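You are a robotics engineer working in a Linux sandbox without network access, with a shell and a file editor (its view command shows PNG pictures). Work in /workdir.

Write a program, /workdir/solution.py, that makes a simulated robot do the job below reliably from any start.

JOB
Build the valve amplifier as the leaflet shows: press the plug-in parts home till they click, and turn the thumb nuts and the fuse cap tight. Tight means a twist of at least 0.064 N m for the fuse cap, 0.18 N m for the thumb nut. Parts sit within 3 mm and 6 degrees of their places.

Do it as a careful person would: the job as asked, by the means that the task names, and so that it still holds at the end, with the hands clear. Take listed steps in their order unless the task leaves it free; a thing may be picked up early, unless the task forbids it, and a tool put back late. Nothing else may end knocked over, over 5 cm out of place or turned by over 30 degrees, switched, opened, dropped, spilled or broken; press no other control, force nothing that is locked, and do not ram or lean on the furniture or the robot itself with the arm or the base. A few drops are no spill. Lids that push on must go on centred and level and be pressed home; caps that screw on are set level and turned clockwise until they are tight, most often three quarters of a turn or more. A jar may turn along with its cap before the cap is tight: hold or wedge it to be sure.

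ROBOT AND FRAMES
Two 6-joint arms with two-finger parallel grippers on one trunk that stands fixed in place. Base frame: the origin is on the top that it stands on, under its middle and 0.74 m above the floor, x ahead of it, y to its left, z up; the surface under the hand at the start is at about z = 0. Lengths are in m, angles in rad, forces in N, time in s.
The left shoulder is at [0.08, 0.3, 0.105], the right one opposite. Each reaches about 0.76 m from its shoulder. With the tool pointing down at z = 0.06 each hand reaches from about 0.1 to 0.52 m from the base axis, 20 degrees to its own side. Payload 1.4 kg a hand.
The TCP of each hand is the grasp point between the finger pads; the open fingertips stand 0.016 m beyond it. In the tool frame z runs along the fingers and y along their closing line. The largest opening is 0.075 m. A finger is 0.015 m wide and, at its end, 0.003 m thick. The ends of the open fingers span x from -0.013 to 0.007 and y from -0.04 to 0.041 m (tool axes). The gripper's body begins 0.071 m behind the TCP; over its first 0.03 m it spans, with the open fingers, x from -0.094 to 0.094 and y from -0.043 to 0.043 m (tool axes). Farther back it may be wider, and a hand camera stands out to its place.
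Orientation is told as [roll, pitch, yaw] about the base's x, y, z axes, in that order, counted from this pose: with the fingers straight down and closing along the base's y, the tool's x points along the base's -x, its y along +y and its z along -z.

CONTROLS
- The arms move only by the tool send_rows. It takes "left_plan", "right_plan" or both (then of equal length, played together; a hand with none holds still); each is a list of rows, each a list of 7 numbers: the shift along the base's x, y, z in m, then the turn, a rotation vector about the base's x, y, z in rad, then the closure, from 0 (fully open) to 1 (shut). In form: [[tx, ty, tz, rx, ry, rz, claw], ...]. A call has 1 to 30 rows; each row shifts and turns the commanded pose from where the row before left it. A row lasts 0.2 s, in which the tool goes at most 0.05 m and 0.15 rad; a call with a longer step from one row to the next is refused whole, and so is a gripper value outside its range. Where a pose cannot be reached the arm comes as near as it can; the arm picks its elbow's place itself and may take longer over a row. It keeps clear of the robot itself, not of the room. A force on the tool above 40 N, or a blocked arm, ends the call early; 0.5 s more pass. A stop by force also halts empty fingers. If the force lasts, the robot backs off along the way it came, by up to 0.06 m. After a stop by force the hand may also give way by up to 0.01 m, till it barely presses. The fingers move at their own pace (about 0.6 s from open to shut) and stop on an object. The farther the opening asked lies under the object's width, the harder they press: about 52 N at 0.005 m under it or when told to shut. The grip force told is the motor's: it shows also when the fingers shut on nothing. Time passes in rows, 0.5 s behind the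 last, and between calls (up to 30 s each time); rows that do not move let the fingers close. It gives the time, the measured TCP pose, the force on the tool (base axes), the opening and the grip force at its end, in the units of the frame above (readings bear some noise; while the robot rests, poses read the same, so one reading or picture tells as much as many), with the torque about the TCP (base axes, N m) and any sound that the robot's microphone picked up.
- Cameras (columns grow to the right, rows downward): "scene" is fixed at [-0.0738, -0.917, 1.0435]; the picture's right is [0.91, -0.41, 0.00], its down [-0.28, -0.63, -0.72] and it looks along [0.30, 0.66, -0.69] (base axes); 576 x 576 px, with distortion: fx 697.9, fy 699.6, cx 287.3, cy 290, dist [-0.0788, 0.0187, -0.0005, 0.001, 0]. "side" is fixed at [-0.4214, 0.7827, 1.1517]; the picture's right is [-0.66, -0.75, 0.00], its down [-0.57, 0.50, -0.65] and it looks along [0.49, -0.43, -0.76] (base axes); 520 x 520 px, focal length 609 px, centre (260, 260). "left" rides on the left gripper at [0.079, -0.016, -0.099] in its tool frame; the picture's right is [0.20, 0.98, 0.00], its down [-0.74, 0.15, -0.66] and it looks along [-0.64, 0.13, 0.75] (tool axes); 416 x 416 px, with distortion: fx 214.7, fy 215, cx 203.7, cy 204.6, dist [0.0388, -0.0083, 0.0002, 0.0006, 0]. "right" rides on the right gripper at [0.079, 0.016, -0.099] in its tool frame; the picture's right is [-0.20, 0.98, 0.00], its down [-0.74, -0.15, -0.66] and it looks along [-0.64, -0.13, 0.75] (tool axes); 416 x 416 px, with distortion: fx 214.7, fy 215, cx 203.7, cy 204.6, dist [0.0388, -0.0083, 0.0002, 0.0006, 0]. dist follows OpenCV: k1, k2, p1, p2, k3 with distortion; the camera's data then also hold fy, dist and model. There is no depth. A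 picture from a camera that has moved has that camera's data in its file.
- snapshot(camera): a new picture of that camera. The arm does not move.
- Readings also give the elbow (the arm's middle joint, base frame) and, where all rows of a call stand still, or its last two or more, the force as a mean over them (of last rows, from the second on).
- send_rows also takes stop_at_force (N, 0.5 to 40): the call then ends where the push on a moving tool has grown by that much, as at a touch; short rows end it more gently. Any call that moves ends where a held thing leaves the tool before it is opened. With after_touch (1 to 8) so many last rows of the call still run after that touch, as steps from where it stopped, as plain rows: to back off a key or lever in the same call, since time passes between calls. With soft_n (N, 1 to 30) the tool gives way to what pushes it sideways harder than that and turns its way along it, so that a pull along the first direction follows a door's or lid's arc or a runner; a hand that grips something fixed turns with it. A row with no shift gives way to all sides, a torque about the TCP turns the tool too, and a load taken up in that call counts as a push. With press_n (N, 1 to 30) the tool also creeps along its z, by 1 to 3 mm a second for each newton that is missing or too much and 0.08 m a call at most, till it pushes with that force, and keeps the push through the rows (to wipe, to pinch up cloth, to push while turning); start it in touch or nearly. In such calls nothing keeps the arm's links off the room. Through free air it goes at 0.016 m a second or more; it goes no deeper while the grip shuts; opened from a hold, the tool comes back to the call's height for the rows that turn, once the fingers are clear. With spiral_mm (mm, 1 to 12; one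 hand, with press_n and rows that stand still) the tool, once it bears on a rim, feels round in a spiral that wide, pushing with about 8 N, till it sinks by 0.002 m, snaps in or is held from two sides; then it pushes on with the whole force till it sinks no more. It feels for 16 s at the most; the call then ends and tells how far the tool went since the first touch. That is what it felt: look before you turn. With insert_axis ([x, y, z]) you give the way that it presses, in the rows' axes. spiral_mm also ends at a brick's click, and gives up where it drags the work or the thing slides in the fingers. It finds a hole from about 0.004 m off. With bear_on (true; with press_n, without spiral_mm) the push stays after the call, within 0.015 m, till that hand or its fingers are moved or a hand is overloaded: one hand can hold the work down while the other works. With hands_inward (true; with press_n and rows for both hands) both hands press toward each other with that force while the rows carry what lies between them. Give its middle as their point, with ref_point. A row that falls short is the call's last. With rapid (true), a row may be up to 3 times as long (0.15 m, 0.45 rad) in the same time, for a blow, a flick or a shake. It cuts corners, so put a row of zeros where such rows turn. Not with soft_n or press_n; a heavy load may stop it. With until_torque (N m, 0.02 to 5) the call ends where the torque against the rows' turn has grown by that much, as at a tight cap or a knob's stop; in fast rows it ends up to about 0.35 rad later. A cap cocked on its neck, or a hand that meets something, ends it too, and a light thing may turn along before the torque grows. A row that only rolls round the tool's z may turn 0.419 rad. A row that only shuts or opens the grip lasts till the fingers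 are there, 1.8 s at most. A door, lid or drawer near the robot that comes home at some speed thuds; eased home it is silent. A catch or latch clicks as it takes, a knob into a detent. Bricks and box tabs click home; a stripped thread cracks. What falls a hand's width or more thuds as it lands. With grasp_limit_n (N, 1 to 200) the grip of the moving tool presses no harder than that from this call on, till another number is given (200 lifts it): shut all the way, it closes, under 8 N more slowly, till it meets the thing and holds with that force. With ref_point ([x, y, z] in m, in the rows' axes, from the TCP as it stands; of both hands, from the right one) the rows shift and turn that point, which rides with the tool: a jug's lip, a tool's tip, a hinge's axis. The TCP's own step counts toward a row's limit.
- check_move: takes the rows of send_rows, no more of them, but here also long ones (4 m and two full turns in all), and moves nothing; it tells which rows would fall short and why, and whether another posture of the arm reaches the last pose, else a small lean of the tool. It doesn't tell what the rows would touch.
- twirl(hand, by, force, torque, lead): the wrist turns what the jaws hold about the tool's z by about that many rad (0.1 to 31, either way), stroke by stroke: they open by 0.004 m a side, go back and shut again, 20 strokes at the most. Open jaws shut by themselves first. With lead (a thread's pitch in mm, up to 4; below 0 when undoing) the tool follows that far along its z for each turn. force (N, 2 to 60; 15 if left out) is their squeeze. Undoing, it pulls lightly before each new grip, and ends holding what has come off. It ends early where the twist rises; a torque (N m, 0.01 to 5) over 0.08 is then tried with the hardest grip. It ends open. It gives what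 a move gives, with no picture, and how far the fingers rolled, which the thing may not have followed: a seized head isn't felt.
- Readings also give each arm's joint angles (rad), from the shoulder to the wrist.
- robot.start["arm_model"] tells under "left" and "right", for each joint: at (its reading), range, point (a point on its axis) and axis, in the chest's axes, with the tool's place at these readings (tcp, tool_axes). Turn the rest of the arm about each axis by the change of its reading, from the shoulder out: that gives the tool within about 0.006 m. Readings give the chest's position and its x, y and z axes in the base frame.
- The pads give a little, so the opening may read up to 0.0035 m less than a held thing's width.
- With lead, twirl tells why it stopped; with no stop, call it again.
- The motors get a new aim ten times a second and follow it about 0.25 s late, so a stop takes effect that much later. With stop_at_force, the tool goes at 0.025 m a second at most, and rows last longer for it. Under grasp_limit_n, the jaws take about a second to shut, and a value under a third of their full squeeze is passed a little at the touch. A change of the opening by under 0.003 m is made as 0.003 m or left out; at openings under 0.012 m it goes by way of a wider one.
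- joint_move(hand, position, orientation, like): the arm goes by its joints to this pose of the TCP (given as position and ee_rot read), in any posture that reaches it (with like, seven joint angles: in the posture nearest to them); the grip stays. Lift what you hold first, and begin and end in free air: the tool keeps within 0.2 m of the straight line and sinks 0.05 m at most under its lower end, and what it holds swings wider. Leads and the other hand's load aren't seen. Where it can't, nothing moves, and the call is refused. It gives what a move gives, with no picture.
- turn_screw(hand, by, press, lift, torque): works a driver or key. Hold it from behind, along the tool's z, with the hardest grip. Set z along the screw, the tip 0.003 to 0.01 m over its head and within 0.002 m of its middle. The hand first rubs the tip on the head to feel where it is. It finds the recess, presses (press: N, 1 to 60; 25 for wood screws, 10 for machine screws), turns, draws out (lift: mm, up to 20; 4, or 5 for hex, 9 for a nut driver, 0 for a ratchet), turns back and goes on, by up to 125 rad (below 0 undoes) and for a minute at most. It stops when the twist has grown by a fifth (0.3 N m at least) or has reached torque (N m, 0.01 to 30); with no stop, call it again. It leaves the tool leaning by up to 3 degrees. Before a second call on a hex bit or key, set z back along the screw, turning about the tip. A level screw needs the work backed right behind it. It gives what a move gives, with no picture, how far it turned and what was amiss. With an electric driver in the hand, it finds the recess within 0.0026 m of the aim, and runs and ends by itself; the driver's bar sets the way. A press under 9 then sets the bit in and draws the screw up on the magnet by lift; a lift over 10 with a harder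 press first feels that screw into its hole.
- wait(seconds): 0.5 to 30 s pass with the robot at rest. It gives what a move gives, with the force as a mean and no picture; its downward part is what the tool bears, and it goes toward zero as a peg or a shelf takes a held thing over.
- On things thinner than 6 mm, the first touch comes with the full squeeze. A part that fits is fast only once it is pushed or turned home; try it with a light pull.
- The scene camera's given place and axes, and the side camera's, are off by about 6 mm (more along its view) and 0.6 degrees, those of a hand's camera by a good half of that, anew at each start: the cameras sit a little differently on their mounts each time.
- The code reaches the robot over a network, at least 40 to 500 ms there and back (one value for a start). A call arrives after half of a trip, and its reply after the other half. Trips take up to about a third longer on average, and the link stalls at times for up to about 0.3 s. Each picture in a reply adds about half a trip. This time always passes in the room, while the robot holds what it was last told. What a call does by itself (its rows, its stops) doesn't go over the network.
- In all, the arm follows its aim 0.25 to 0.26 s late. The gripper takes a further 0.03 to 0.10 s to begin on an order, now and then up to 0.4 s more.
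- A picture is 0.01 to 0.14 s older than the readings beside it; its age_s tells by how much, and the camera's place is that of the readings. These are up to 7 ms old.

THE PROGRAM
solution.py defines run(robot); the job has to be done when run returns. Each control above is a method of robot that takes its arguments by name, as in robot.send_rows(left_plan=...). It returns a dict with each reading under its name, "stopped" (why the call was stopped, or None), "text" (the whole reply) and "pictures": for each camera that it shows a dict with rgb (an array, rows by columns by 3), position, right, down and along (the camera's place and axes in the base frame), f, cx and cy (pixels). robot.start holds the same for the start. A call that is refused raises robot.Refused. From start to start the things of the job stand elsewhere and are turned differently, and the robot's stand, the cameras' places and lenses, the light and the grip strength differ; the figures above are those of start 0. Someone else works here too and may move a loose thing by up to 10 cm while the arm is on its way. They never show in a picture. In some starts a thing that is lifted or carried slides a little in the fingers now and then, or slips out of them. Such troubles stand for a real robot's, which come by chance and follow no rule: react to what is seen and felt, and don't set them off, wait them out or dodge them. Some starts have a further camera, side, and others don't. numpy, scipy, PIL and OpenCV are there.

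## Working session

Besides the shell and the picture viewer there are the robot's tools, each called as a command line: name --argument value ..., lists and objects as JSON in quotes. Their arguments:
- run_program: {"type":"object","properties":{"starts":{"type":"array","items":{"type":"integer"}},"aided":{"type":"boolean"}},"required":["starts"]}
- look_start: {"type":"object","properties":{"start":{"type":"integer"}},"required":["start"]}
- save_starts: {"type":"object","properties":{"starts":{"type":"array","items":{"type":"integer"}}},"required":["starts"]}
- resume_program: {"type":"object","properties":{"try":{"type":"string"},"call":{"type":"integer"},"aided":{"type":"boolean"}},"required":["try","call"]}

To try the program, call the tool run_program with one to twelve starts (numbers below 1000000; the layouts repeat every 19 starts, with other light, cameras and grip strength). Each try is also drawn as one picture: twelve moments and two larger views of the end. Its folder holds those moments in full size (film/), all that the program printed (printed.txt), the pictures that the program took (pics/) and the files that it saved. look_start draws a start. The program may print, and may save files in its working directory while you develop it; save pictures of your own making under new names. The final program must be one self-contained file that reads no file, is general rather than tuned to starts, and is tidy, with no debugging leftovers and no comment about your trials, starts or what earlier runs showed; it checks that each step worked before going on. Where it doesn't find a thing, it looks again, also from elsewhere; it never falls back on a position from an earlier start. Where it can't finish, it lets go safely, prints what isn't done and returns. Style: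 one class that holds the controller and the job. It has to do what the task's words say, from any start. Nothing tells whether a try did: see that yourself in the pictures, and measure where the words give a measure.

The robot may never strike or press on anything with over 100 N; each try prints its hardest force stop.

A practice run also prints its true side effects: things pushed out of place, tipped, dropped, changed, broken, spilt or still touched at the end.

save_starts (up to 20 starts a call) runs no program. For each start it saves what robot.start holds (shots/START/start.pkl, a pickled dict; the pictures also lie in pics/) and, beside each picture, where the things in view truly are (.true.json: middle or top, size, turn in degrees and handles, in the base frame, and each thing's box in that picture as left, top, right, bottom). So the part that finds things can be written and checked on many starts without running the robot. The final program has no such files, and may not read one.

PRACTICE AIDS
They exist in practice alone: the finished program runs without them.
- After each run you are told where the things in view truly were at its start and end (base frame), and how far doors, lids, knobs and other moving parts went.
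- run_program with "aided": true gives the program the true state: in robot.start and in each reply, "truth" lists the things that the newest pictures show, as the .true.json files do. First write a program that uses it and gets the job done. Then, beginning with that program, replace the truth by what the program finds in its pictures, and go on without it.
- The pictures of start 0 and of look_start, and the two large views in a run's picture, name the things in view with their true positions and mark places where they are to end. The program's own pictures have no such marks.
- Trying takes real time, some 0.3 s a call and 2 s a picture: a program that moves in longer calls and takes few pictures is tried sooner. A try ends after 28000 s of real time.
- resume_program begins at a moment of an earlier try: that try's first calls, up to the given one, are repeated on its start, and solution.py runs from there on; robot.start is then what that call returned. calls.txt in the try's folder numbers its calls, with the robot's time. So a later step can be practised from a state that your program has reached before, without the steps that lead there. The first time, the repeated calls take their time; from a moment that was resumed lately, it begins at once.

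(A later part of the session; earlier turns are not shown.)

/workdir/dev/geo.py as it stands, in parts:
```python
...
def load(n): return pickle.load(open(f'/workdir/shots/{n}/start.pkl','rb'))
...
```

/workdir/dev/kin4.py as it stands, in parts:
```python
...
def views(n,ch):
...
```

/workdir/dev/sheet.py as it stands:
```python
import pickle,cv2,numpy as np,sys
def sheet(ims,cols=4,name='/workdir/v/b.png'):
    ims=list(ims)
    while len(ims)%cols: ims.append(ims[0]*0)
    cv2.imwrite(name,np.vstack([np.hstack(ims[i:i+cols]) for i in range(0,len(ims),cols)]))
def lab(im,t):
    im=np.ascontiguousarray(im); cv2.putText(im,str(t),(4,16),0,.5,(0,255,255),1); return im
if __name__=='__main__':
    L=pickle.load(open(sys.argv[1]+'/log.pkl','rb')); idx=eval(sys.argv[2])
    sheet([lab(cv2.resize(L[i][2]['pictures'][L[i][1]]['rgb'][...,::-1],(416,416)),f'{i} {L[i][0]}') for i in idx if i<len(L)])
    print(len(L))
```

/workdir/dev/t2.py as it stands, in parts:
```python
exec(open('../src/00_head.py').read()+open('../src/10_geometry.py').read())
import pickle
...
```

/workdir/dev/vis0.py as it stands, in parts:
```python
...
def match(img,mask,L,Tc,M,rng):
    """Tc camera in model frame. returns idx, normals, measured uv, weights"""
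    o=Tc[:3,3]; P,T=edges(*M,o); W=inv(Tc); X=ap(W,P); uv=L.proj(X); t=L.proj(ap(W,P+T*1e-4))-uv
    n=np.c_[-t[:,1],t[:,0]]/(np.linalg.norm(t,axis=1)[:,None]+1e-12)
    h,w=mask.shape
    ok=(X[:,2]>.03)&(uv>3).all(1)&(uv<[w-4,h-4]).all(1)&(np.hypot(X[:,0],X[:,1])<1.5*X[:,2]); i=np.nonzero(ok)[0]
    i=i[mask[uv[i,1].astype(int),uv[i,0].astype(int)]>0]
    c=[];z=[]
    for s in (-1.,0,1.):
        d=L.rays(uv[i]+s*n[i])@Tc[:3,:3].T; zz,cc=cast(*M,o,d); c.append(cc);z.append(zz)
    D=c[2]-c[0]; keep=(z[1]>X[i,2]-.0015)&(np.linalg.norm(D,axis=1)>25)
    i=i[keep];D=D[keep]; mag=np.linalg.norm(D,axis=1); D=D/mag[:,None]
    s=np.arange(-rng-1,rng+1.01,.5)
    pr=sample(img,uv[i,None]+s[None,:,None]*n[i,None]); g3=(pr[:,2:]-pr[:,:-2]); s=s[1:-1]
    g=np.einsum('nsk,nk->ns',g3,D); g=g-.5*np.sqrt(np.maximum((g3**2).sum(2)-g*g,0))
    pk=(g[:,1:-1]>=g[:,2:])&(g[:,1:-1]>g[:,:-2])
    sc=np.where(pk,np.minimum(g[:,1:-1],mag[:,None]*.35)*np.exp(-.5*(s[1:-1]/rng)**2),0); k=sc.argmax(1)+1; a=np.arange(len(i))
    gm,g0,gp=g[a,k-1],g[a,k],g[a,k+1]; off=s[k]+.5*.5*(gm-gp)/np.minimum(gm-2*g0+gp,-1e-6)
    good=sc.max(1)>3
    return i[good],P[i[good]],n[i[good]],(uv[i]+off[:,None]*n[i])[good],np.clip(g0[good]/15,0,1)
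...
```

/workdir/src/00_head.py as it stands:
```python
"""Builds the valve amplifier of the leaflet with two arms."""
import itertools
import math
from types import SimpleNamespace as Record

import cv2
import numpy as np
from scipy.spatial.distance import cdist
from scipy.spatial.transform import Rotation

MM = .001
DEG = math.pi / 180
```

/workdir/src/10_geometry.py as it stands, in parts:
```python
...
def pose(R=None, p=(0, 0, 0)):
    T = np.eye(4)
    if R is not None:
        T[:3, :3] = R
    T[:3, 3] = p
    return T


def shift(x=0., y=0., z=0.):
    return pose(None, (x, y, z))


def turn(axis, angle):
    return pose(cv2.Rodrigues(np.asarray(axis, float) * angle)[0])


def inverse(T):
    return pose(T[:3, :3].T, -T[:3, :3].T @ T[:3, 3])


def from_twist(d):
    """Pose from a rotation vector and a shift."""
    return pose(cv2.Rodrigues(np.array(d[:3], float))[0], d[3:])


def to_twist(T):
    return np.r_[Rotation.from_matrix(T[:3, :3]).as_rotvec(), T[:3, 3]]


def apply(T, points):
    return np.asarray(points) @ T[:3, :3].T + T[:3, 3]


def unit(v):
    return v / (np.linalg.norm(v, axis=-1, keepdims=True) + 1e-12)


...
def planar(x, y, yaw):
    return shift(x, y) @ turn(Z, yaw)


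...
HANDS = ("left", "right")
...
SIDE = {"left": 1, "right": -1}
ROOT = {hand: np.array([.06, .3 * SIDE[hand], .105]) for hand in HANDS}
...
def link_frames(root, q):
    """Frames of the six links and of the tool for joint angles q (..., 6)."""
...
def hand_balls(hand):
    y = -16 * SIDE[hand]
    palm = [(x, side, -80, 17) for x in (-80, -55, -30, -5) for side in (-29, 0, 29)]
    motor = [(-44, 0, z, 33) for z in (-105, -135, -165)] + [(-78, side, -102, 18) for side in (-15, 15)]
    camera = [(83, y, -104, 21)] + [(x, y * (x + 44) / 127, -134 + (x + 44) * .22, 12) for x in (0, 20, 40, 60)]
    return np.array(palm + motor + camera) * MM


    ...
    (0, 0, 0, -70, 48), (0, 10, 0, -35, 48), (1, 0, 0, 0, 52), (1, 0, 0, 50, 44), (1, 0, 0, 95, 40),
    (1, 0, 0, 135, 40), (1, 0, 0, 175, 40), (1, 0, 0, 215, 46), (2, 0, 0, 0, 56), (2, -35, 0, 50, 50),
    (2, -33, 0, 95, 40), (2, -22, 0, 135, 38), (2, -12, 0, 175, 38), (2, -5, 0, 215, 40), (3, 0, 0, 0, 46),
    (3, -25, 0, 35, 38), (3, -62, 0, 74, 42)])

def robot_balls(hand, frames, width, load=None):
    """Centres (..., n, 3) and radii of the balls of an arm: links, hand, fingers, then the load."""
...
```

View /workdir/shots/18/pics/000_scene.png

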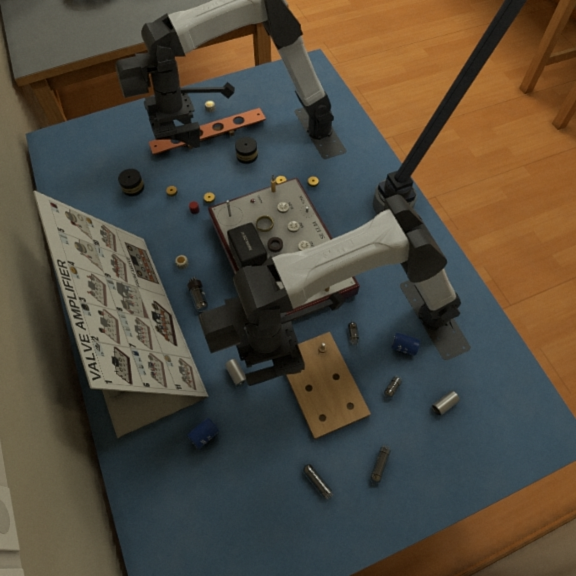

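```bash
cd /workdir; head -c 3500 runs/005_start16/printed.txt; python3 - <<'E'
import pickle
L=pickle.load(open('runs/004_start18/log.pkl','rb')); print([(i,l[0],l[1]) for i,l in enumerate(L) if l[0]!='chassis'])
print(L[0][3]['text'])
E
```

```text
wall start 1798637095.6510837
settle [0.246  0.3405 0.2834] [ 0.8509  0.4088 -0.3297] 0.021
settle [0.246  0.3405 0.2834] [ 0.8509  0.4089 -0.3297] 0.032
settle [0.246  0.3405 0.2834] [ 0.8509  0.4089 -0.3297] 0.042
joint 0 [-0.  -2.9 -3.9 -0.3 -4.   0.2 -0.4 -0.5 -0.6  0.9  2.   1.5  0.9 -2.9
 -4.5 -1.6]
   others [-1.6 -1.2  1.9  5.9  1.4 -5.7]
joint 1 [ -7.5  -2.1  -7.   -7.4 -11.5  -4.   -0.4   4.4   3.7   5.1   7.    2.6
   6.3  -2.2  -4.   -3.2]
   others [ 4.  -3.2  3.8  2.  -0.4 -2.6]
joint 2 [ 3.1  3.8  3.5  7.3  4.7  6.7 -0.4  3.8  1.2  8.2 -1.3  2.7 -0.9  1.
  4.4  3.9]
   others [ 2.4 -1.2  3.9  1.9  0.3 -3.9]
joint 3 [ -3.7  -7.3 -11.9  -8.1 -10.2  -5.6   0.3   3.9   7.9   8.8  11.3  15.1
   7.5   2.9  -2.6  -6.1]
   others [ 1.   0.   3.7 -6.1 -1.  -3.4]
joint 4 [ -4.7  -7.  -12.7  -7.3 -10.4  -1.    4.1   6.2   3.2   6.4   5.2   8.2
   4.8  -3.1  -2.2  -9.4]
   others [ 2.  -1.5  6.  -5.9 -9.4 -2.6]
joint 5 [-7.3 -9.6 -9.4 -8.8 -7.1 -2.1  1.9  6.5 11.4 15.1 12.9  9.2 11.7  6.4
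  1.7 -3.3]
   others [ 1.2 -0.8  3.9 -5.6 -2.  -3.3]
time 49.15231156349182
left [-3.5 -5.5  1.2 10.5 12.9  6.7] [-1.  1.  1. -1. -1. -1.]
left [-0.7 -3.5  3.1  4.6 -5.7 12.9] [ 1.  1. -1. -1.  1. -1.]
left [  2.7 -10.   14.7 -17.7  -4.8  10.1] [-1.  1. -1.  1.  1. -1.]
left [  1.    4.    6.3 -10.9  -5.8 -14.4] [-1. -1. -1.  1.  1.  1.]
left [ -3.4 -15.8  22.6 -18.7  -6.  -10.2] [ 1.  1. -1.  1.  1.  1.]
left [ 1.6 -1.4  5.2  9.3  7.5 11.2] [-1. -1.  1. -1. -1. -1.]
left [-3.9  0.6  2.4  8.7 -4.1  2.1] [-1. -1.  1. -1.  1. -1.]
left [ -2.9  -0.1   5.6 -14.4  -1.7   4.8] [-1. -1.  1.  1.  1. -1.]
left [ -3.1 -12.4   9.3  -6.4   8.4   6.3] [ 1.  1. -1.  1. -1. -1.]
left [ -0.4   4.8  -2.6  10.2   6.2 -11.1] [ 1. -1.  1. -1. -1.  1.]
left [  0.4  -2.1   7.1 -12.5   7.6 -11.4] [ 1. -1. -1.  1. -1.  1.]
left [  1.4   8.1  -7.4   6.9 -10.3 -10.4] [-1. -1.  1. -1.  1.  1.]
left [ -1.   -2.9  -3.4  -4.5 -13.8  -4.2] [-1.  1. -1.  1.  1. -1.]
left [ -2.7  -0.2   5.9   4.8   9.8 -14. ] [ 1. -1.  1. -1. -1.  1.]
right [-6.3  4.2 -5.3 12.4 -7.1 -0.3] [ 1. -1.  1. -1.  1. -1.]
right [-2.2 -3.6  2.4 -2.9  7.9  5.1] [ 1.  1. -1.  1. -1. -1.]
right [ -3.5  -1.2   1.7  -7.3   9.5 -13.1] [ 1. -1.  1.  1. -1.  1.]
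right [-0.9 -2.2  1.8  7.6 12.7 -5.6] [-1. -1.  1. -1. -1.  1.]
right [  7.   -2.    0.1   7.1 -10.   -4.1] [ 1.  1.  1. -1.  1.  1.]
right [-0.1 -2.9  2.9 -4.7  8.7  8. ] [ 1.  1. -1.  1. -1. -1.]
right [ 0.7 -1.9  1.1  7.1 -7.6 -8.7] [-1.  1. -1. -1.  1.  1.]
right [ 3.6 -4.   1.5 -5.7  7.4 -6. ] [ 1.  1. -1.  1. -1.  1.]
right [ 1.9 -9.   7.  -9.1  5.2 -9.5] [-1.  1. -1.  1. -1.  1.]
right [ 0.7  9.1 -5.2  7.8 -7.8 -9.7] [-1. -1.  1. -1.  1.  1.]
right [ -5.8  -0.1   1.6   5.9  10.5 -11.5] [ 1. -1.  1. -1. -1.  1.]
right [-1.4 -8.9  6.5 -9.   9.  -7.2] [ 1.  1. -1.  1. -1.  1.]
right [-7.   2.7  0.4  8.6  0.1 -0.7] [ 1. -1.  1. -1.  1. -1.]
right [-1.7 -2.4  2.7 -6.8  9.6  5.5] [ 1.  1. -1.  1. -1. -1.]
0 0.0749
0.2 0.06
0.4 0.0451
0.6 0.03
0.8 0.0149
0.9 0.0079
1 0.0
0 0.0749
0.2 0.06
0.4 0.0451
0.6 0.03
0.8 0.0149
0.9 0.0079
1 0.0
wall end 1798637294.5034442 198.8523609638214
[(60, 'ceramic fuse', 'left'), (61, 'ceramic fuse', 'left'), (62, 'input valve', 'left'), (63, 'input valve', 'left'), (64, 'output valve', 'left'), (65, 'output valve', 'left'), (66, 'screening can', 'left'), (67, 'screening can', 'left'), (68, 'capacitor', 'left'), (69, 'capacitor', 'left'), (70, 'input valve', 'left'), (71, 'input valve', 'left'), (72, 'output valve', 'left'), (73, 'output valve', 'left')]
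t: 3.0
left_position: [0.3306, 0.1254, 0.1677]
left_ee_rot: [-0.389, -0.376, -0.253]
left_contact_force: [5.1, -1.4, 2.9]
left_ft_torque: [0.06, 0.01, 0.01]
left_width: 0.075
left_grip_force: 0.0
left_joint angles: [0.384, -0.031, 0.0, 1.742, 1.011, 1.232, 0.129]
left_elbow: [0.0711, 0.2958, 0.369]
right_position: [0.3992, -0.2966, 0.1319]
right_ee_rot: [0.007, -0.005, -0.007]
right_contact_force: [0.5, 0.7, -0.1]
right_ft_torque: [0.0, 0.0, 0.03]
right_width: 0.075
right_grip_force: 0.1
right_joint angles: [0.005, 0.435, 0.0, 1.267, 1.435, 1.564, 0.012]
right_elbow: [0.1909, -0.299, 0.3451]
left joints allow a turn about the tool's z of: [2.269, -1.92]
chest position: [0.0001, -0.0001, 0.105]
chest axes: [[1.0, 0.0, 0.0], [0.0, 1.0, 0.0], [0.0, 0.0, 1.0]]
```

```bash
cd /workdir; python3 dev/sheet.py runs/004_start18 "[60,62,63,64,66,68,70,72]"; python3 - <<'E'
import json
t=json.load(open('/workdir/shots/18/pics/000_scene.true.json'))
for x in t['things']: print(x['name'],x['centre'],x['size'],x['yaw'],x['tilt'],x.get('foot_top_z'))
print([k for k in t])
E
```

```text
74
amplifier chassis [0.311, 0.03, 0.055] [0.33, 0.23, 0.11] -89.0 0 [0.0, 0.11]
ceramic fuse [0.32, 0.28, 0.024] [0.006, 0.006, 0.032] -90.0 0 [0.008, 0.04]
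output transformer [0.273, -0.291, 0.021] [0.056, 0.056, 0.042] 126.0 0 [0.0, 0.042]
output transformer [0.576, -0.305, 0.021] [0.056, 0.056, 0.042] 153.0 0 [0.0, 0.042]
valve guard [0.342, -0.403, 0.017] [0.316, 0.046, 0.005] 0.0 0 [0.014, 0.019]
rectifier valve [0.519, 0.06, 0.015] [0.032, 0.032, 0.086] 89.0 92 [-0.002, 0.033]
fuse cap [0.453, -0.174, 0.012] [0.023, 0.023, 0.024] -170.0 0 [0.0, 0.024]
input valve [0.243, 0.27, 0.011] [0.022, 0.021, 0.054] -17.0 90 [0.0, 0.021]
output valve [0.438, 0.511, 0.011] [0.022, 0.021, 0.077] 16.0 90 [0.0, 0.021]
screening can [0.143, 0.479, 0.013] [0.027, 0.027, 0.05] -168.0 90 [0.0, 0.027]
capacitor [0.157, 0.338, 0.018] [0.035, 0.035, 0.052] 138.0 90 [0.0, 0.035]
fluted knob [0.306, -0.497, 0.01] [0.028, 0.028, 0.019] 60.0 0 [0.0, 0.019]
thumb nut [0.489, -0.248, 0.007] [0.026, 0.026, 0.014] 38.0 0 [0.0, 0.014]
thumb nut [0.409, -0.19, 0.007] [0.026, 0.026, 0.014] -79.0 0 [0.0, 0.014]
input valve [0.225, 0.409, 0.011] [0.022, 0.021, 0.054] 121.0 90 [0.0, 0.021]
output valve [0.317, 0.533, 0.011] [0.022, 0.021, 0.077] 134.0 90 [0.0, 0.021]
['time_s', 'things']
```

View /workdir/v/b.png

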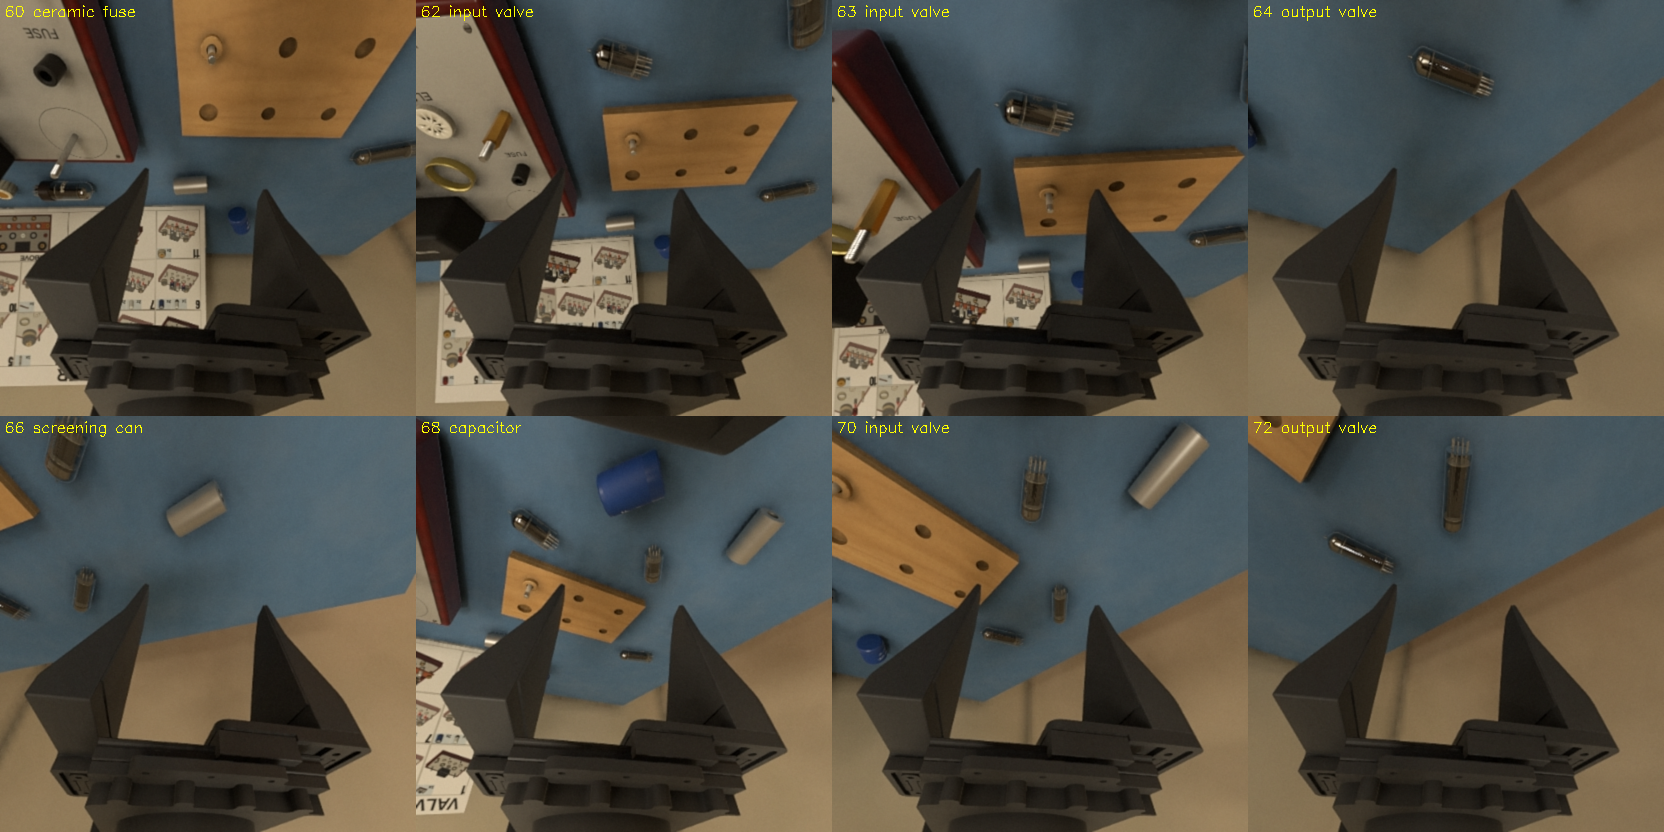

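```bash
cd /workdir; python3 - <<'E'
import re
s=open('src/10_geometry.py').read()
s=s.replace('''    camera = [(83, y, -104, 21)] + [''','''    camera = [(88, y, -106, 25)] + [''')
s=s.replace('''(2, 0, 0, 0, 56), (2, -35, 0, 50, 50),
    (2, -33, 0, 95, 40), (2, -22, 0, 135, 38), (2, -12, 0, 175, 38), (2, -5, 0, 215, 40), (3, 0, 0, 0, 46),
    (3, -25, 0, 35, 38), (3, -62, 0, 74, 42)])''','''(2, 0, 0, 0, 56), (2, -50, 0, 10, 46),
    (2, -50, 0, 55, 46), (2, -40, 0, 95, 42), (2, -30, 0, 135, 40), (2, -18, 0, 175, 40), (2, -5, 0, 215, 40),
    (3, 0, 0, 0, 46), (3, -25, 0, 35, 38), (3, -62, 0, 74, 42)])''')
open('src/10_geometry.py','w').write(s)
E
cat > src/20_things.py <<'E'

# ---------------------------------------------------------------- the things

COLOURS = dict(  # of the ends or the top, and of the sides
    plate=[(160, 150, 130)] * 2, red=[(95, 30, 25), (60, 22, 26)], white=[(215, 205, 175), (135, 125, 100)],
    brass=[(140, 120, 55), (105, 88, 38)], brown=[(75, 48, 33), (48, 32, 22)], black=[(45, 42, 37), (26, 24, 19)],
    steel=[(150, 140, 120), (115, 107, 90)], gold=[(170, 125, 50), (130, 92, 35)], mat=[(65, 90, 105)] * 2,
    cream=[(190, 170, 120), (140, 120, 85)], scarlet=[(140, 30, 25), (95, 22, 20)], blue=[(25, 45, 105)] * 2,
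    glass=[(55, 68, 75)] * 2, core=[(65, 58, 45)] * 2, tin=[(115, 112, 100)] * 2,
    orange=[(190, 100, 55), (125, 60, 35)], wood=[(175, 120, 60), (120, 80, 40)], paper=[(185, 175, 150)] * 2)


def shape(tubes=(), boxes=(), spacing=2):
    """A thing as tubes (x, y, inner and outer radius, foot, top, colour) and boxes (corner, corner, colour) in mm."""
    colours = [COLOURS[item[-1]] for item in list(tubes) + list(boxes)]
    tubes = np.array([item[:6] for item in tubes], float).reshape(-1, 6) * MM
    boxes = np.array([item[:2] for item in boxes], float).reshape(-1, 2, 3) * MM
    corners = [(x + s * r, y + s * r, z) for x, y, _, r, z0, z1 in tubes for s, z in ((-1, z0), (1, z1))]
    corners = np.vstack([np.reshape(corners, (-1, 3)), boxes.reshape(-1, 3)])
    low, high = corners.min(0), corners.max(0)
    return Record(tubes=tubes, boxes=boxes, colours=np.array(colours, float), spacing=spacing * MM,
                  middle=(low + high) / 2, half=(high - low) / 2)


def turned(*rings):
    """A round part from rings (inner and outer radius, foot, top, colour); its z points up once it is fitted."""
    return shape([(0, 0) + ring for ring in rings])


def valve(length):
    return turned((0, 6.5, 0, 7, "steel"), (0, 10.7, 7, length - 9, "core"), (0, 7, length - 9, length - 4, "core"),
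                  (0, 1.5, length - 4, length, "glass"))


PLATE = 53
BOTH = (-1, 1)
CHASSIS = shape(
    [tube for s in BOTH for tube in (
        (s * 88, -45, 0, 13.3, PLATE, 60, "white"), (s * 29.3, -45, 0, 13.3, PLATE, 60, "white"),
        (s * 62.2, 11.4, 18, 20, PLATE, 61.5, "brass"), (s * 118.4, 75.6, 0, 2.9, PLATE, 104.4, "steel"),
        (s * 145.4, -45, 0, 5, PLATE, 90, "gold"), (s * 145.4, -45, 0, 3, 90, 103.5, "steel"),
        (s * 58.1, -91.9, 0, 3, PLATE, 66.2, "steel"))]
    + [(0, 11.4, 9.4, 16.9, PLATE, 63.9, "brown"), (-135.2, 11.4, 0, 6.7, PLATE, 72.8, "black")],
    [((-157.4, -107.2, PLATE - .1), (157.4, 107.2, PLATE), "plate"), ((-165, -115, 13), (165, 115, 49.5), "red"),
     ((-43.8, 49.4, PLATE), (43.8, 105.4, 109.5), "black")], spacing=4.5)

SHAPES = {
    "chassis": CHASSIS,
    "transformer": turned((4, 28, 0, 42, "black")),
    "nut": turned((3, 13, 0, 14, "gold")),
    "fuse": turned((0, 3, 0, 32, "cream")),
    "fuse cap": turned((0, 11.5, 0, 24, "scarlet")),
    "rectifier": turned((0, 8, 0, 12, "steel"), (0, 16, 12, 30, "brown"), (0, 15, 30, 78, "core"), (0, 9, 78, 86, "core")),
    "capacitor": turned((0, 17.5, 0, 52, "blue")),
    "input valve": valve(54),
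    "output valve": valve(77),
    "can": turned((12, 13.5, 0, 49, "tin"), (6, 13.5, 49, 50, "tin")),
    "guard": shape([], [((-158, -23, 0), (158, 23, 5), "orange")], spacing=4),
    "knob": turned((0, 14, 0, 19, "cream")),
    "rack": shape([], [((-100, -65, 0), (100, 65, 18), "wood")], spacing=5),
}


def thing(kind, T):
    return Record(kind=kind, shape=SHAPES[kind], T=T)


def centre(item):
    return apply(item.T, item.shape.middle)


def solids_of(things):
    """Things as rounded boxes: the motion into each one's frame, its half sizes and its corner radius."""
    frames, sizes = [], []
    for item in things:
        into = inverse(item.T)
        for x, y, _, r, z0, z1 in item.shape.tubes:
            frames.append(shift(-x, -y, -(z0 + z1) / 2) @ into)
            sizes.append((r, r, (z1 - z0) / 2, r))
        for low, high in item.shape.boxes:
            frames.append(shift(*-(low + high) / 2) @ into)
            sizes.append((*(high - low) / 2, 0))
    return Record(frames=np.reshape(frames, (-1, 4, 4)), sizes=np.reshape(sizes, (-1, 4)))


def gap_to_solids(points, solids, far=.1):
    """Distance of each point from the nearest solid, up to far."""
    flat = points.reshape(-1, 3)
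    gap = np.full(len(flat), far)
    if len(solids.sizes):
        middles = -np.einsum("nba,nb->na", solids.frames[:, :3, :3], solids.frames[:, :3, 3])
        reach = np.linalg.norm(solids.sizes[:, :3], axis=1) + far
        point, solid = np.nonzero(cdist(flat, middles, "sqeuclidean") < reach ** 2)
        frames, sizes = solids.frames[solid], solids.sizes[solid]
        out = abs(np.einsum("nab,nb->na", frames[:, :3, :3], flat[point]) + frames[:, :3, 3]) - sizes[:, :3]
        side = np.hypot(*np.maximum(out[:, :2] + sizes[:, 3:], 0).T) - sizes[:, 3]
        np.minimum.at(gap, point, np.hypot(np.maximum(side, 0), np.maximum(out[:, 2], 0)))
    return gap.reshape(points.shape[:-1])


def balls_of(item):
    """Balls (x, y, z, radius) that fill a part, in its own frame."""
    balls = []
    for _, _, _, r, z0, z1 in item.shape.tubes:
        small = min(r, max((z1 - z0) / 2, 3 * MM))
        ring = [(0, 0)] if small > .7 * r else [((r - small) * math.cos(a), (r - small) * math.sin(a))
                                                for a in np.arange(8) * np.pi / 4]
        count = int(max(z1 - z0 - 2 * small, 0) / small + 1.9)
        balls += [(x, y, z, small) for x, y in ring for z in np.linspace(z0 + small, z1 - small, count)]
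    for low, high in item.shape.boxes:
        balls += [(x, y, (low[2] + high[2]) / 2, 5 * MM) for x in np.linspace(low[0] + 4 * MM, high[0] - 4 * MM, 22)
                  for y in (low[1] + 4 * MM, high[1] - 4 * MM)]
    return np.array(balls)

E
cat > src/30_vision.py <<'E'

# ---------------------------------------------------------------- seeing


def lens_of(picture):
    f = np.array([picture["f"], picture.get("fy", picture["f"])], float)
    return Record(f=f, c=np.array([picture["cx"], picture["cy"]], float),
                  dist=np.array(picture.get("dist", [0] * 5), float))


def given_pose(picture):
    u, _, v = np.linalg.svd(np.array([picture["right"], picture["down"], picture["along"]], float).T)
    return pose(u @ v, picture["position"])


def project(lens, points):
    """Pixels of points in the camera's frame."""
    n = np.clip(points[..., :2] / np.maximum(points[..., 2:], 1e-3), -1.5, 1.5)
    x, y, r2 = n[..., 0], n[..., 1], (n * n).sum(-1)
    k1, k2, p1, p2, k3 = lens.dist
    g = 1 + r2 * (k1 + r2 * (k2 + r2 * k3))
    return np.stack([x * g + 2 * p1 * x * y + p2 * (r2 + 2 * x * x),
                     y * g + p1 * (r2 + 2 * y * y) + 2 * p2 * x * y], -1) * lens.f + lens.c


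def rays(lens, pixels):
    """Directions in the camera's frame, with z = 1."""
    K = np.array([[lens.f[0], 0, lens.c[0]], [0, lens.f[1], lens.c[1]], [0, 0, 1]])
    flat = cv2.undistortPoints(np.asarray(pixels, float).reshape(-1, 1, 2), K, lens.dist).reshape(-1, 2)
    return np.c_[flat, np.ones(len(flat))]


def sample(image, pixels):
    pixels = pixels.astype(np.float32)
    return cv2.remap(image, pixels[..., 0], pixels[..., 1], cv2.INTER_LINEAR, borderMode=cv2.BORDER_CONSTANT)


def free_of(lens, size, centres, radii):
    """Mask of the pixels that none of these balls, given in the camera's frame, hides."""
    steps = np.arange(size // 4) * 4 + 1.5
    directions = unit(rays(lens, np.stack(np.meshgrid(steps, steps), -1))).astype(np.float32)
    distance = np.linalg.norm(centres, axis=1)
    ahead = (distance > 1.6 * radii) & (centres[:, 2] > 0)
    limit = np.sqrt(1 - (radii[ahead] / distance[ahead]) ** 2).astype(np.float32)
    hidden = (directions @ unit(centres[ahead]).T.astype(np.float32) > limit).any(1)
    mask = cv2.resize((~hidden).reshape(len(steps), -1).astype(np.float32), (size, size)) > .7
    return cv2.erode(mask.astype(np.uint8), np.ones((5, 5)), borderValue=0)


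def seen_at(view, points):
    """Pixels of points, and whether they lie in the open part of the picture."""
    local = apply(inverse(view.T), points)
    pixels = project(view.lens, local)
    index = np.clip(pixels + .5, 0, len(view.mask) - 1).astype(int)
    return pixels, (local[..., 2] > .02) & (view.mask[index[..., 1], index[..., 0]] > 0)


def cast_shape(form, origin, d):
    """Where rays first meet a shape, and its colour there; all in the shape's frame."""
    d = np.where(abs(d) < 1e-9, 1e-9, d)
    x, y, inner, outer, z0, z1 = form.tubes.T
    ox, oy, dz = origin[0] - x, origin[1] - y, d[:, 2:]
    a = d[:, :1] ** 2 + d[:, 1:2] ** 2
    nearest = -(ox * d[:, :1] + oy * d[:, 1:2]) / a
    miss = ox * ox + oy * oy - a * nearest ** 2
    end = (np.where(dz < 0, z1, z0) - origin[2]) / dz
    r2 = miss + a * (end - nearest) ** 2
    ends, walls = np.where((r2 < outer ** 2) & (r2 >= inner ** 2), end, np.inf), np.inf
    for r, way in ((outer, -1), (inner, 1)):
        t = nearest + way * np.sqrt(np.maximum(r * r - miss, 0) / a)
        z = origin[2] + t * dz
        walls = np.minimum(walls, np.where((miss < r * r) & (z > z0) & (z < z1), t, np.inf))
    t = (form.boxes - origin) / d[:, None, None]
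    enter = t.min(2)
    first = np.where(enter.max(2) < t.max(2).min(2), enter.max(2), np.inf)
    flat = enter.argmax(2) == 2
    hits = np.hstack([ends, np.where(flat, first, np.inf), walls, np.where(flat, np.inf, first)])
    hits[hits <= 0] = np.inf
    return hits.min(1), np.vstack([form.colours[:, 0], form.colours[:, 1]])[hits.argmin(1)]


def cast(things, origin, d):
    """Depth and colour that rays meet among these things on the mat."""
    depth = np.where(d[:, 2] < 0, -origin[2] / np.minimum(d[:, 2], -1e-9), 9.)
    colour = np.tile(np.array(COLOURS["mat"][0], float), (len(d), 1))
    for item in things:
        to = centre(item) - origin
        near = np.nonzero(to @ to - np.maximum(unit(d) @ to, 0) ** 2 < item.shape.half @ item.shape.half)[0]
        if len(near):
            t, tint = cast_shape(item.shape, apply(inverse(item.T), origin), d[near] @ item.T[:3, :3])
            closer = t < depth[near]
            depth[near[closer]], colour[near[closer]] = t[closer], tint[closer]
    return depth, colour


def edges_of(form, eye):
    """Points on a shape's rims, corners and outlines as seen from eye, and their directions."""
    points, directions = [], []

    def line(a, b):
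        count = max(int(np.linalg.norm(b - a) / form.spacing), 1)
        points.append(a + np.outer((np.arange(count) + .5) / count, b - a))
        directions.append(np.tile(unit(b - a), (count, 1)))

    for x, y, inner, outer, z0, z1 in form.tubes:
        for r in (inner, outer) if inner else (outer,):
            a = np.linspace(0, 2 * np.pi, max(int(2 * np.pi * r / form.spacing), 8), endpoint=False)
            for z in (z0, z1):
                points.append(np.c_[x + r * np.cos(a), y + r * np.sin(a), z + 0 * a])
                directions.append(np.c_[-np.sin(a), np.cos(a), 0 * a])
        away = max(math.hypot(eye[0] - x, eye[1] - y), outer)
        for s in BOTH:
            a = math.atan2(eye[1] - y, eye[0] - x) + s * math.acos(outer / away)
            line(*[np.array([x + outer * math.cos(a), y + outer * math.sin(a), z]) for z in (z0, z1)])
    for box in form.boxes:
        for axis, corner in itertools.product(range(3), itertools.product((0, 1), repeat=3)):
            if corner[axis] == 0 and (corner[2] or box[1, 2] - box[0, 2] > MM):
                a = box[corner, (0, 1, 2)]
                line(a, a + (box[1] - box[0]) * np.eye(3)[axis])
    return np.vstack(points), np.vstack(directions)


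def expected_edges(view, item, others):
    """The edges of a thing that should show in a view, with the step in colour across each."""
    eye = view.T[:3, 3]
    points, directions = edges_of(item.shape, apply(inverse(item.T), eye))
    pixels, shown = seen_at(view, apply(item.T, points))
    points, directions, pixels = points[shown], directions[shown], pixels[shown]
    if not len(points):
        return None
    to_camera = inverse(view.T) @ item.T
    run = unit(project(view.lens, apply(to_camera, points + directions * 1e-4)) - pixels)
    across = np.c_[-run[:, 1], run[:, 0]]
    d = rays(view.lens, [pixels - across, pixels, pixels + across]) @ view.T[:3, :3].T
    depth, colour = cast([item] + others, eye, d)
    step = colour.reshape(3, -1, 3)[2] - colour.reshape(3, -1, 3)[0]
    keep = (depth.reshape(3, -1)[1] > apply(to_camera, points)[:, 2] - 1.5 * MM) & (np.linalg.norm(step, axis=1) > 25)
    return Record(points=points[keep], pixels=pixels[keep], across=across[keep], step=step[keep]) if keep.any() else None


def find_edges(view, edges, reach):
    """For each expected edge, the best match within reach pixels across it, and its weight."""
    s = np.arange(-reach - 1, reach + 1.01, .5)
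    profile = sample(view.image, edges.pixels[:, None] + s[:, None] * edges.across[:, None])
    change, s = profile[:, 2:] - profile[:, :-2], s[1:-1]
    g = np.einsum("nsk,nk->ns", change, unit(edges.step))
    g -= .5 * np.sqrt(np.maximum((change ** 2).sum(2) - g * g, 0))
    peak = (g[:, 1:-1] >= g[:, 2:]) & (g[:, 1:-1] > g[:, :-2])
    enough = .35 * np.linalg.norm(edges.step, axis=1)[:, None]
    score = np.where(peak, np.minimum(g[:, 1:-1], enough) * np.exp(-.5 * (s[1:-1] / reach) ** 2), 0)
    best, row = score.argmax(1) + 1, np.arange(len(g))
    before, at, after = g[row, best - 1], g[row, best], g[row, best + 1]
    offset = s[best] + .25 * (before - after) / np.minimum(before - 2 * at + after, -1e-6)
    found = score.max(1) > 2.5
    return edges.pixels + np.where(found, offset, 0)[:, None] * edges.across, np.clip(at / 12, 0, 1) * found


def fit_edges(item, views, others, pivot, spread, reaches=(6, 4, 2, 2)):
    """Lays a thing's edges on those in the views. It may turn and shift by about spread in the frame pivot.

    Gives the thing's pose, that motion, what the edges tell about it, their number and the share that fits.
    """
    seat, motion = inverse(pivot) @ item.T, np.eye(4)
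    prior = 1 / np.square(np.maximum(spread, 1e-7))
    told, share, count = np.zeros((6, 6)), 0, 0
    for reach in reaches:
        moved = Record(shape=item.shape, T=pivot @ motion @ seat)
        matches = [(view, edges, *find_edges(view, edges, reach)) for view in views
                   for edges in [expected_edges(view, moved, others)] if edges]
        for _ in range(3 if matches else 0):
            slopes, errors, weights = [], [], []
            for view, edges, pixels, weight in matches:
                to_camera = inverse(view.T) @ pivot
                points = apply(motion @ seat, edges.points)
                local = apply(to_camera, points)
                g = edges.across * view.lens.f / local[:, 2:]
                g = np.c_[g, -(g * local[:, :2]).sum(1) / local[:, 2]] @ to_camera[:3, :3]
                slopes.append(np.c_[np.cross(points, g), g])
                errors.append(((pixels - project(view.lens, local)) * edges.across).sum(1))
                weights.append(weight)
            J, e, w = np.vstack(slopes), np.concatenate(errors), np.concatenate(weights)
            share, count = ((w > 0) & (abs(e) < .8)).mean(), len(e)
            w = w / (1 + (4 * e / reach) ** 2)
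            told = J.T @ (J * w[:, None])
            motion = from_twist(np.linalg.solve(told + np.diag(prior), J.T @ (w * e) - prior * to_twist(motion))) @ motion
    return Record(T=pivot @ motion @ seat, motion=motion, told=told, share=share, count=count)


def edge_strength(view, edges, item, motions):
    """How well a thing's edges meet the picture after each of these motions of the scene."""
    smooth = cv2.GaussianBlur(view.image, (0, 0), 1.5)
    local = np.einsum("mab,nb->mna", (inverse(view.T) @ motions @ item.T)[:, :3], np.c_[edges.points, edges.points[:, 0] * 0 + 1])
    pixels = project(view.lens, local)
    change = sample(smooth, pixels + 2 * edges.across) - sample(smooth, pixels - 2 * edges.across)
    shown = sample(view.mask, pixels) > 0
    return (np.clip((change * unit(edges.step)).sum(-1) / np.linalg.norm(edges.step, axis=1), -.4, .4) * shown).mean(1)


def plane_grid(low, high, cell, z):
    """Points of a level grid; rows run along y and columns along x."""
    x, y = np.meshgrid(np.arange(low[0], high[0], cell), np.arange(low[1], high[1], cell))
    return np.stack([x, y, z + 0 * x], -1)


def chassis_guesses(view):
    """Likely poses of the chassis in a view from afar, by its pale plate, red rim and black transformer."""
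    def features(rgb):
        level = np.log(rgb + 12.)
        return np.stack([level.mean(-1), 2 * (level[..., 0] - level[..., 1]), level[..., 1] - level[..., 2]], -1)

    cell, half = 5 * MM, 44
    grid = plane_grid((-.1, -.65), (.75, .65), cell, PLATE * MM)
    pixels, shown = seen_at(view, grid)
    top = features(sample(view.image, pixels)).astype(np.float32)
    top = np.where(shown[..., None], np.clip(top - np.median(top[shown], 0), -1, 1), 0).astype(np.float32)
    patch = plane_grid((-half * cell,) * 2, ((half + .5) * cell,) * 2, cell, 0).reshape(-1, 3)
    eye = view.T[:3, 3] - (.32, 0, 0)
    found = []
    for yaw in np.arange(0, 360, 5) * DEG:
        _, colour = cast([thing("chassis", turn(Z, yaw))], eye, patch + PLATE * MM * Z - eye)
        model = (features(colour) - features(np.array(COLOURS["mat"][0]))).reshape(2 * half + 1, -1, 3)
        model = np.clip(model, -1, 1).astype(np.float32)
        score = cv2.matchTemplate(top, model - model.mean((0, 1)), cv2.TM_CCORR_NORMED)
        row, column = np.unravel_index(score.argmax(), score.shape)
        found.append((score.max(), *grid[row + half, column + half, :2], yaw))
    return [planar(*item[1:]) for item in sorted(found, reverse=True)[:4]]

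E
cat > dev/t3.py <<'E'
import sys,time,pickle,json
src=''.join(open(f'/workdir/src/{n}').read() for n in ('00_head.py','10_geometry.py','20_things.py','30_vision.py')); exec(src)
def qread(hand,j):
    sg=-SIDE[hand]; return np.array([sg*j[0],j[1],j[3],j[4],-sg*(j[5]-math.pi/2),sg*j[6]])
for n in range(19):
    s=pickle.load(open(f'/workdir/shots/{n}/start.pkl','rb')); tr=json.load(open(f'/workdir/shots/{n}/pics/000_scene.true.json'))['things'][0]
    for cam in ('scene','side'):
        if cam not in s['pictures']: continue
        p=s['pictures'][cam]; t=time.time()
        v=Record(image=cv2.GaussianBlur(p['rgb'].astype(np.float32),(0,0),.6),lens=lens_of(p),T=given_pose(p))
        B=[robot_balls(h,link_frames(pose(None,ROOT[h]),qread(h,s[h+'_joint angles'])),.075) for h in HANDS]
        v.mask=free_of(v.lens,len(v.image),apply(inverse(v.T),np.vstack([b[0] for b in B])),np.concatenate([b[1] for b in B]))
        G=chassis_guesses(v); t1=time.time()-t; out=[]
        for T in G:
            f=fit_edges(thing('chassis',T),[v],[],T,[.01,.01,.1,.03,.03,.005],(8,5,3,2,2)); out.append(f)
        f=max(out,key=lambda f:f.share*f.count)
        print(n,cam,'%.2f %.2f'%(t1,time.time()-t),np.round([o.share for o in out],2),f.count,np.round((f.T[:3,3]-[*tr['centre'][:2],0])*1e3),round((math.atan2(f.T[1,0],f.T[0,0])/DEG-tr['yaw']+180)%360-180,1))
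E
python3 dev/t3.py
```

```text
0 scene 1.25 1.50 [0.8 0.8 0.8 0.8] 883 [-6. 29.  1.] -0.1
0 side 1.22 1.46 [0.93 0.21 0.93 0.2 ] 566 [12. -4. -6.] -0.3
1 scene 1.15 1.41 [0.77 0.77 0.77 0.77] 999 [  4.   6. -13.] 0.4
1 side 1.15 1.45 [0.85 0.85 0.85 0.85] 1186 [-4.  5. -5.] -0.4
2 scene 1.22 1.51 [0.86 0.87 0.87 0.86] 1000 [ -5. -32. -11.] -0.0
2 side 1.24 1.53 [0.87 0.87 0.87 0.87] 1088 [ 5.  9. -2.] 0.3
3 scene 1.18 1.41 [0.73 0.73 0.17 0.73] 701 [ -4.  12. -11.] 0.4
3 side 1.15 1.39 [0.85 0.24 0.24 0.85] 693 [-10.   6.  -8.] 0.1
4 scene 1.10 1.38 [0.79 0.79 0.79 0.79] 1152 [-13.   7.  -5.] 0.3
4 side 1.14 1.32 [0.84 0.84 0.85 0.84] 564 [-1. -5. -1.] 0.3
5 scene 1.11 1.41 [0.84 0.85 0.84 0.84] 1166 [-1. -0. -1.] -0.4
5 side 1.12 1.37 [0.02 0.01 0.02 0.02] 932 [-15. 692.   0.] -30.9
6 scene 1.15 1.35 [0.84 0.84 0.83 0.84] 696 [ -8.   6. -12.] 0.2
6 side 1.11 1.41 [0.9 0.9 0.9 0.9] 1163 [ 6. -4. -3.] -0.4
7 scene 1.20 1.44 [0.87 0.86 0.86 0.86] 855 [1. 7. 3.] 0.0
7 side 1.10 1.39 [0.16 0.13 0.15 0.17] 1077 [  2. 215.   3.] -172.3
8 scene 1.18 1.48 [0.79 0.78 0.79 0.78] 1155 [-1.  7. -0.] -0.4
8 side 1.23 1.48 [0.83 0.83 0.83 0.83] 862 [ 2. -5.  0.] -0.2
9 scene 1.19 1.44 [0.82 0.82 0.82 0.82] 857 [  8.  -4. -12.] 0.3
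9 side 1.19 1.48 [0.83 0.83 0.83 0.83] 1073 [ -0.   8. -13.] 0.2
10 scene 1.26 1.54 [0.83 0.83 0.83 0.82] 1123 [ 9. -1. -1.] -0.4
10 side 1.06 1.29 [0.14 0.15 0.15 0.16] 737 [ 23. 190.  -0.] 106.9
11 scene 1.10 1.34 [0.84 0.84 0.84 0.14] 732 [ 3. -2. -6.] -0.2
11 side 1.09 1.38 [0.78 0.77 0.77 0.56] 1218 [ -9.   1. -10.] -0.0
12 scene 1.16 1.33 [0.89 0.89 0.89 0.89] 476 [  9.   2. -16.] 0.1
12 side 1.11 1.39 [0.87 0.87 0.87 0.87] 1180 [ -2.   8. -10.] 0.1
13 scene 1.07 1.33 [0.87 0.87 0.87 0.88] 1062 [ -1.   5. -21.] 0.2
13 side 1.10 1.29 [0.92 0.92 0.92 0.92] 721 [-1.  9. -8.] 0.3
14 scene 1.12 1.37 [0.8  0.8  0.8  0.76] 1018 [  4.  -2. -10.] -0.3
14 side 1.00 1.22 [0.93 0.68 0.2  0.19] 600 [ 1. -5. -1.] -0.3
15 scene 1.10 1.37 [0.73 0.73 0.74 0.73] 1216 [-9. -7. -8.] 0.3
15 side 1.03 1.31 [0.89 0.9  0.89 0.32] 1179 [11. -1. -8.] 0.5
16 scene 1.07 1.29 [0.91 0.91 0.9  0.91] 815 [ 4. -3.  4.] -0.1
16 side 1.14 1.34 [0.83 0.82 0.83 0.83] 699 [ 4.  5. -2.] 0.1
17 scene 1.10 1.32 [0.77 0.77 0.78 0.14] 642 [-13.  13.  -7.] 0.1
17 side 1.13 1.36 [0.79 0.8  0.8  0.48] 720 [  8.  -8. -15.] -0.2
18 scene 1.10 1.31 [0.65 0.65 0.66 0.24] 723 [-3. -5.  5.] -0.1
18 side 1.06 1.32 [0.92 0.92 0.92 0.92] 1047 [ 3.  2. -9.] 0.0
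```

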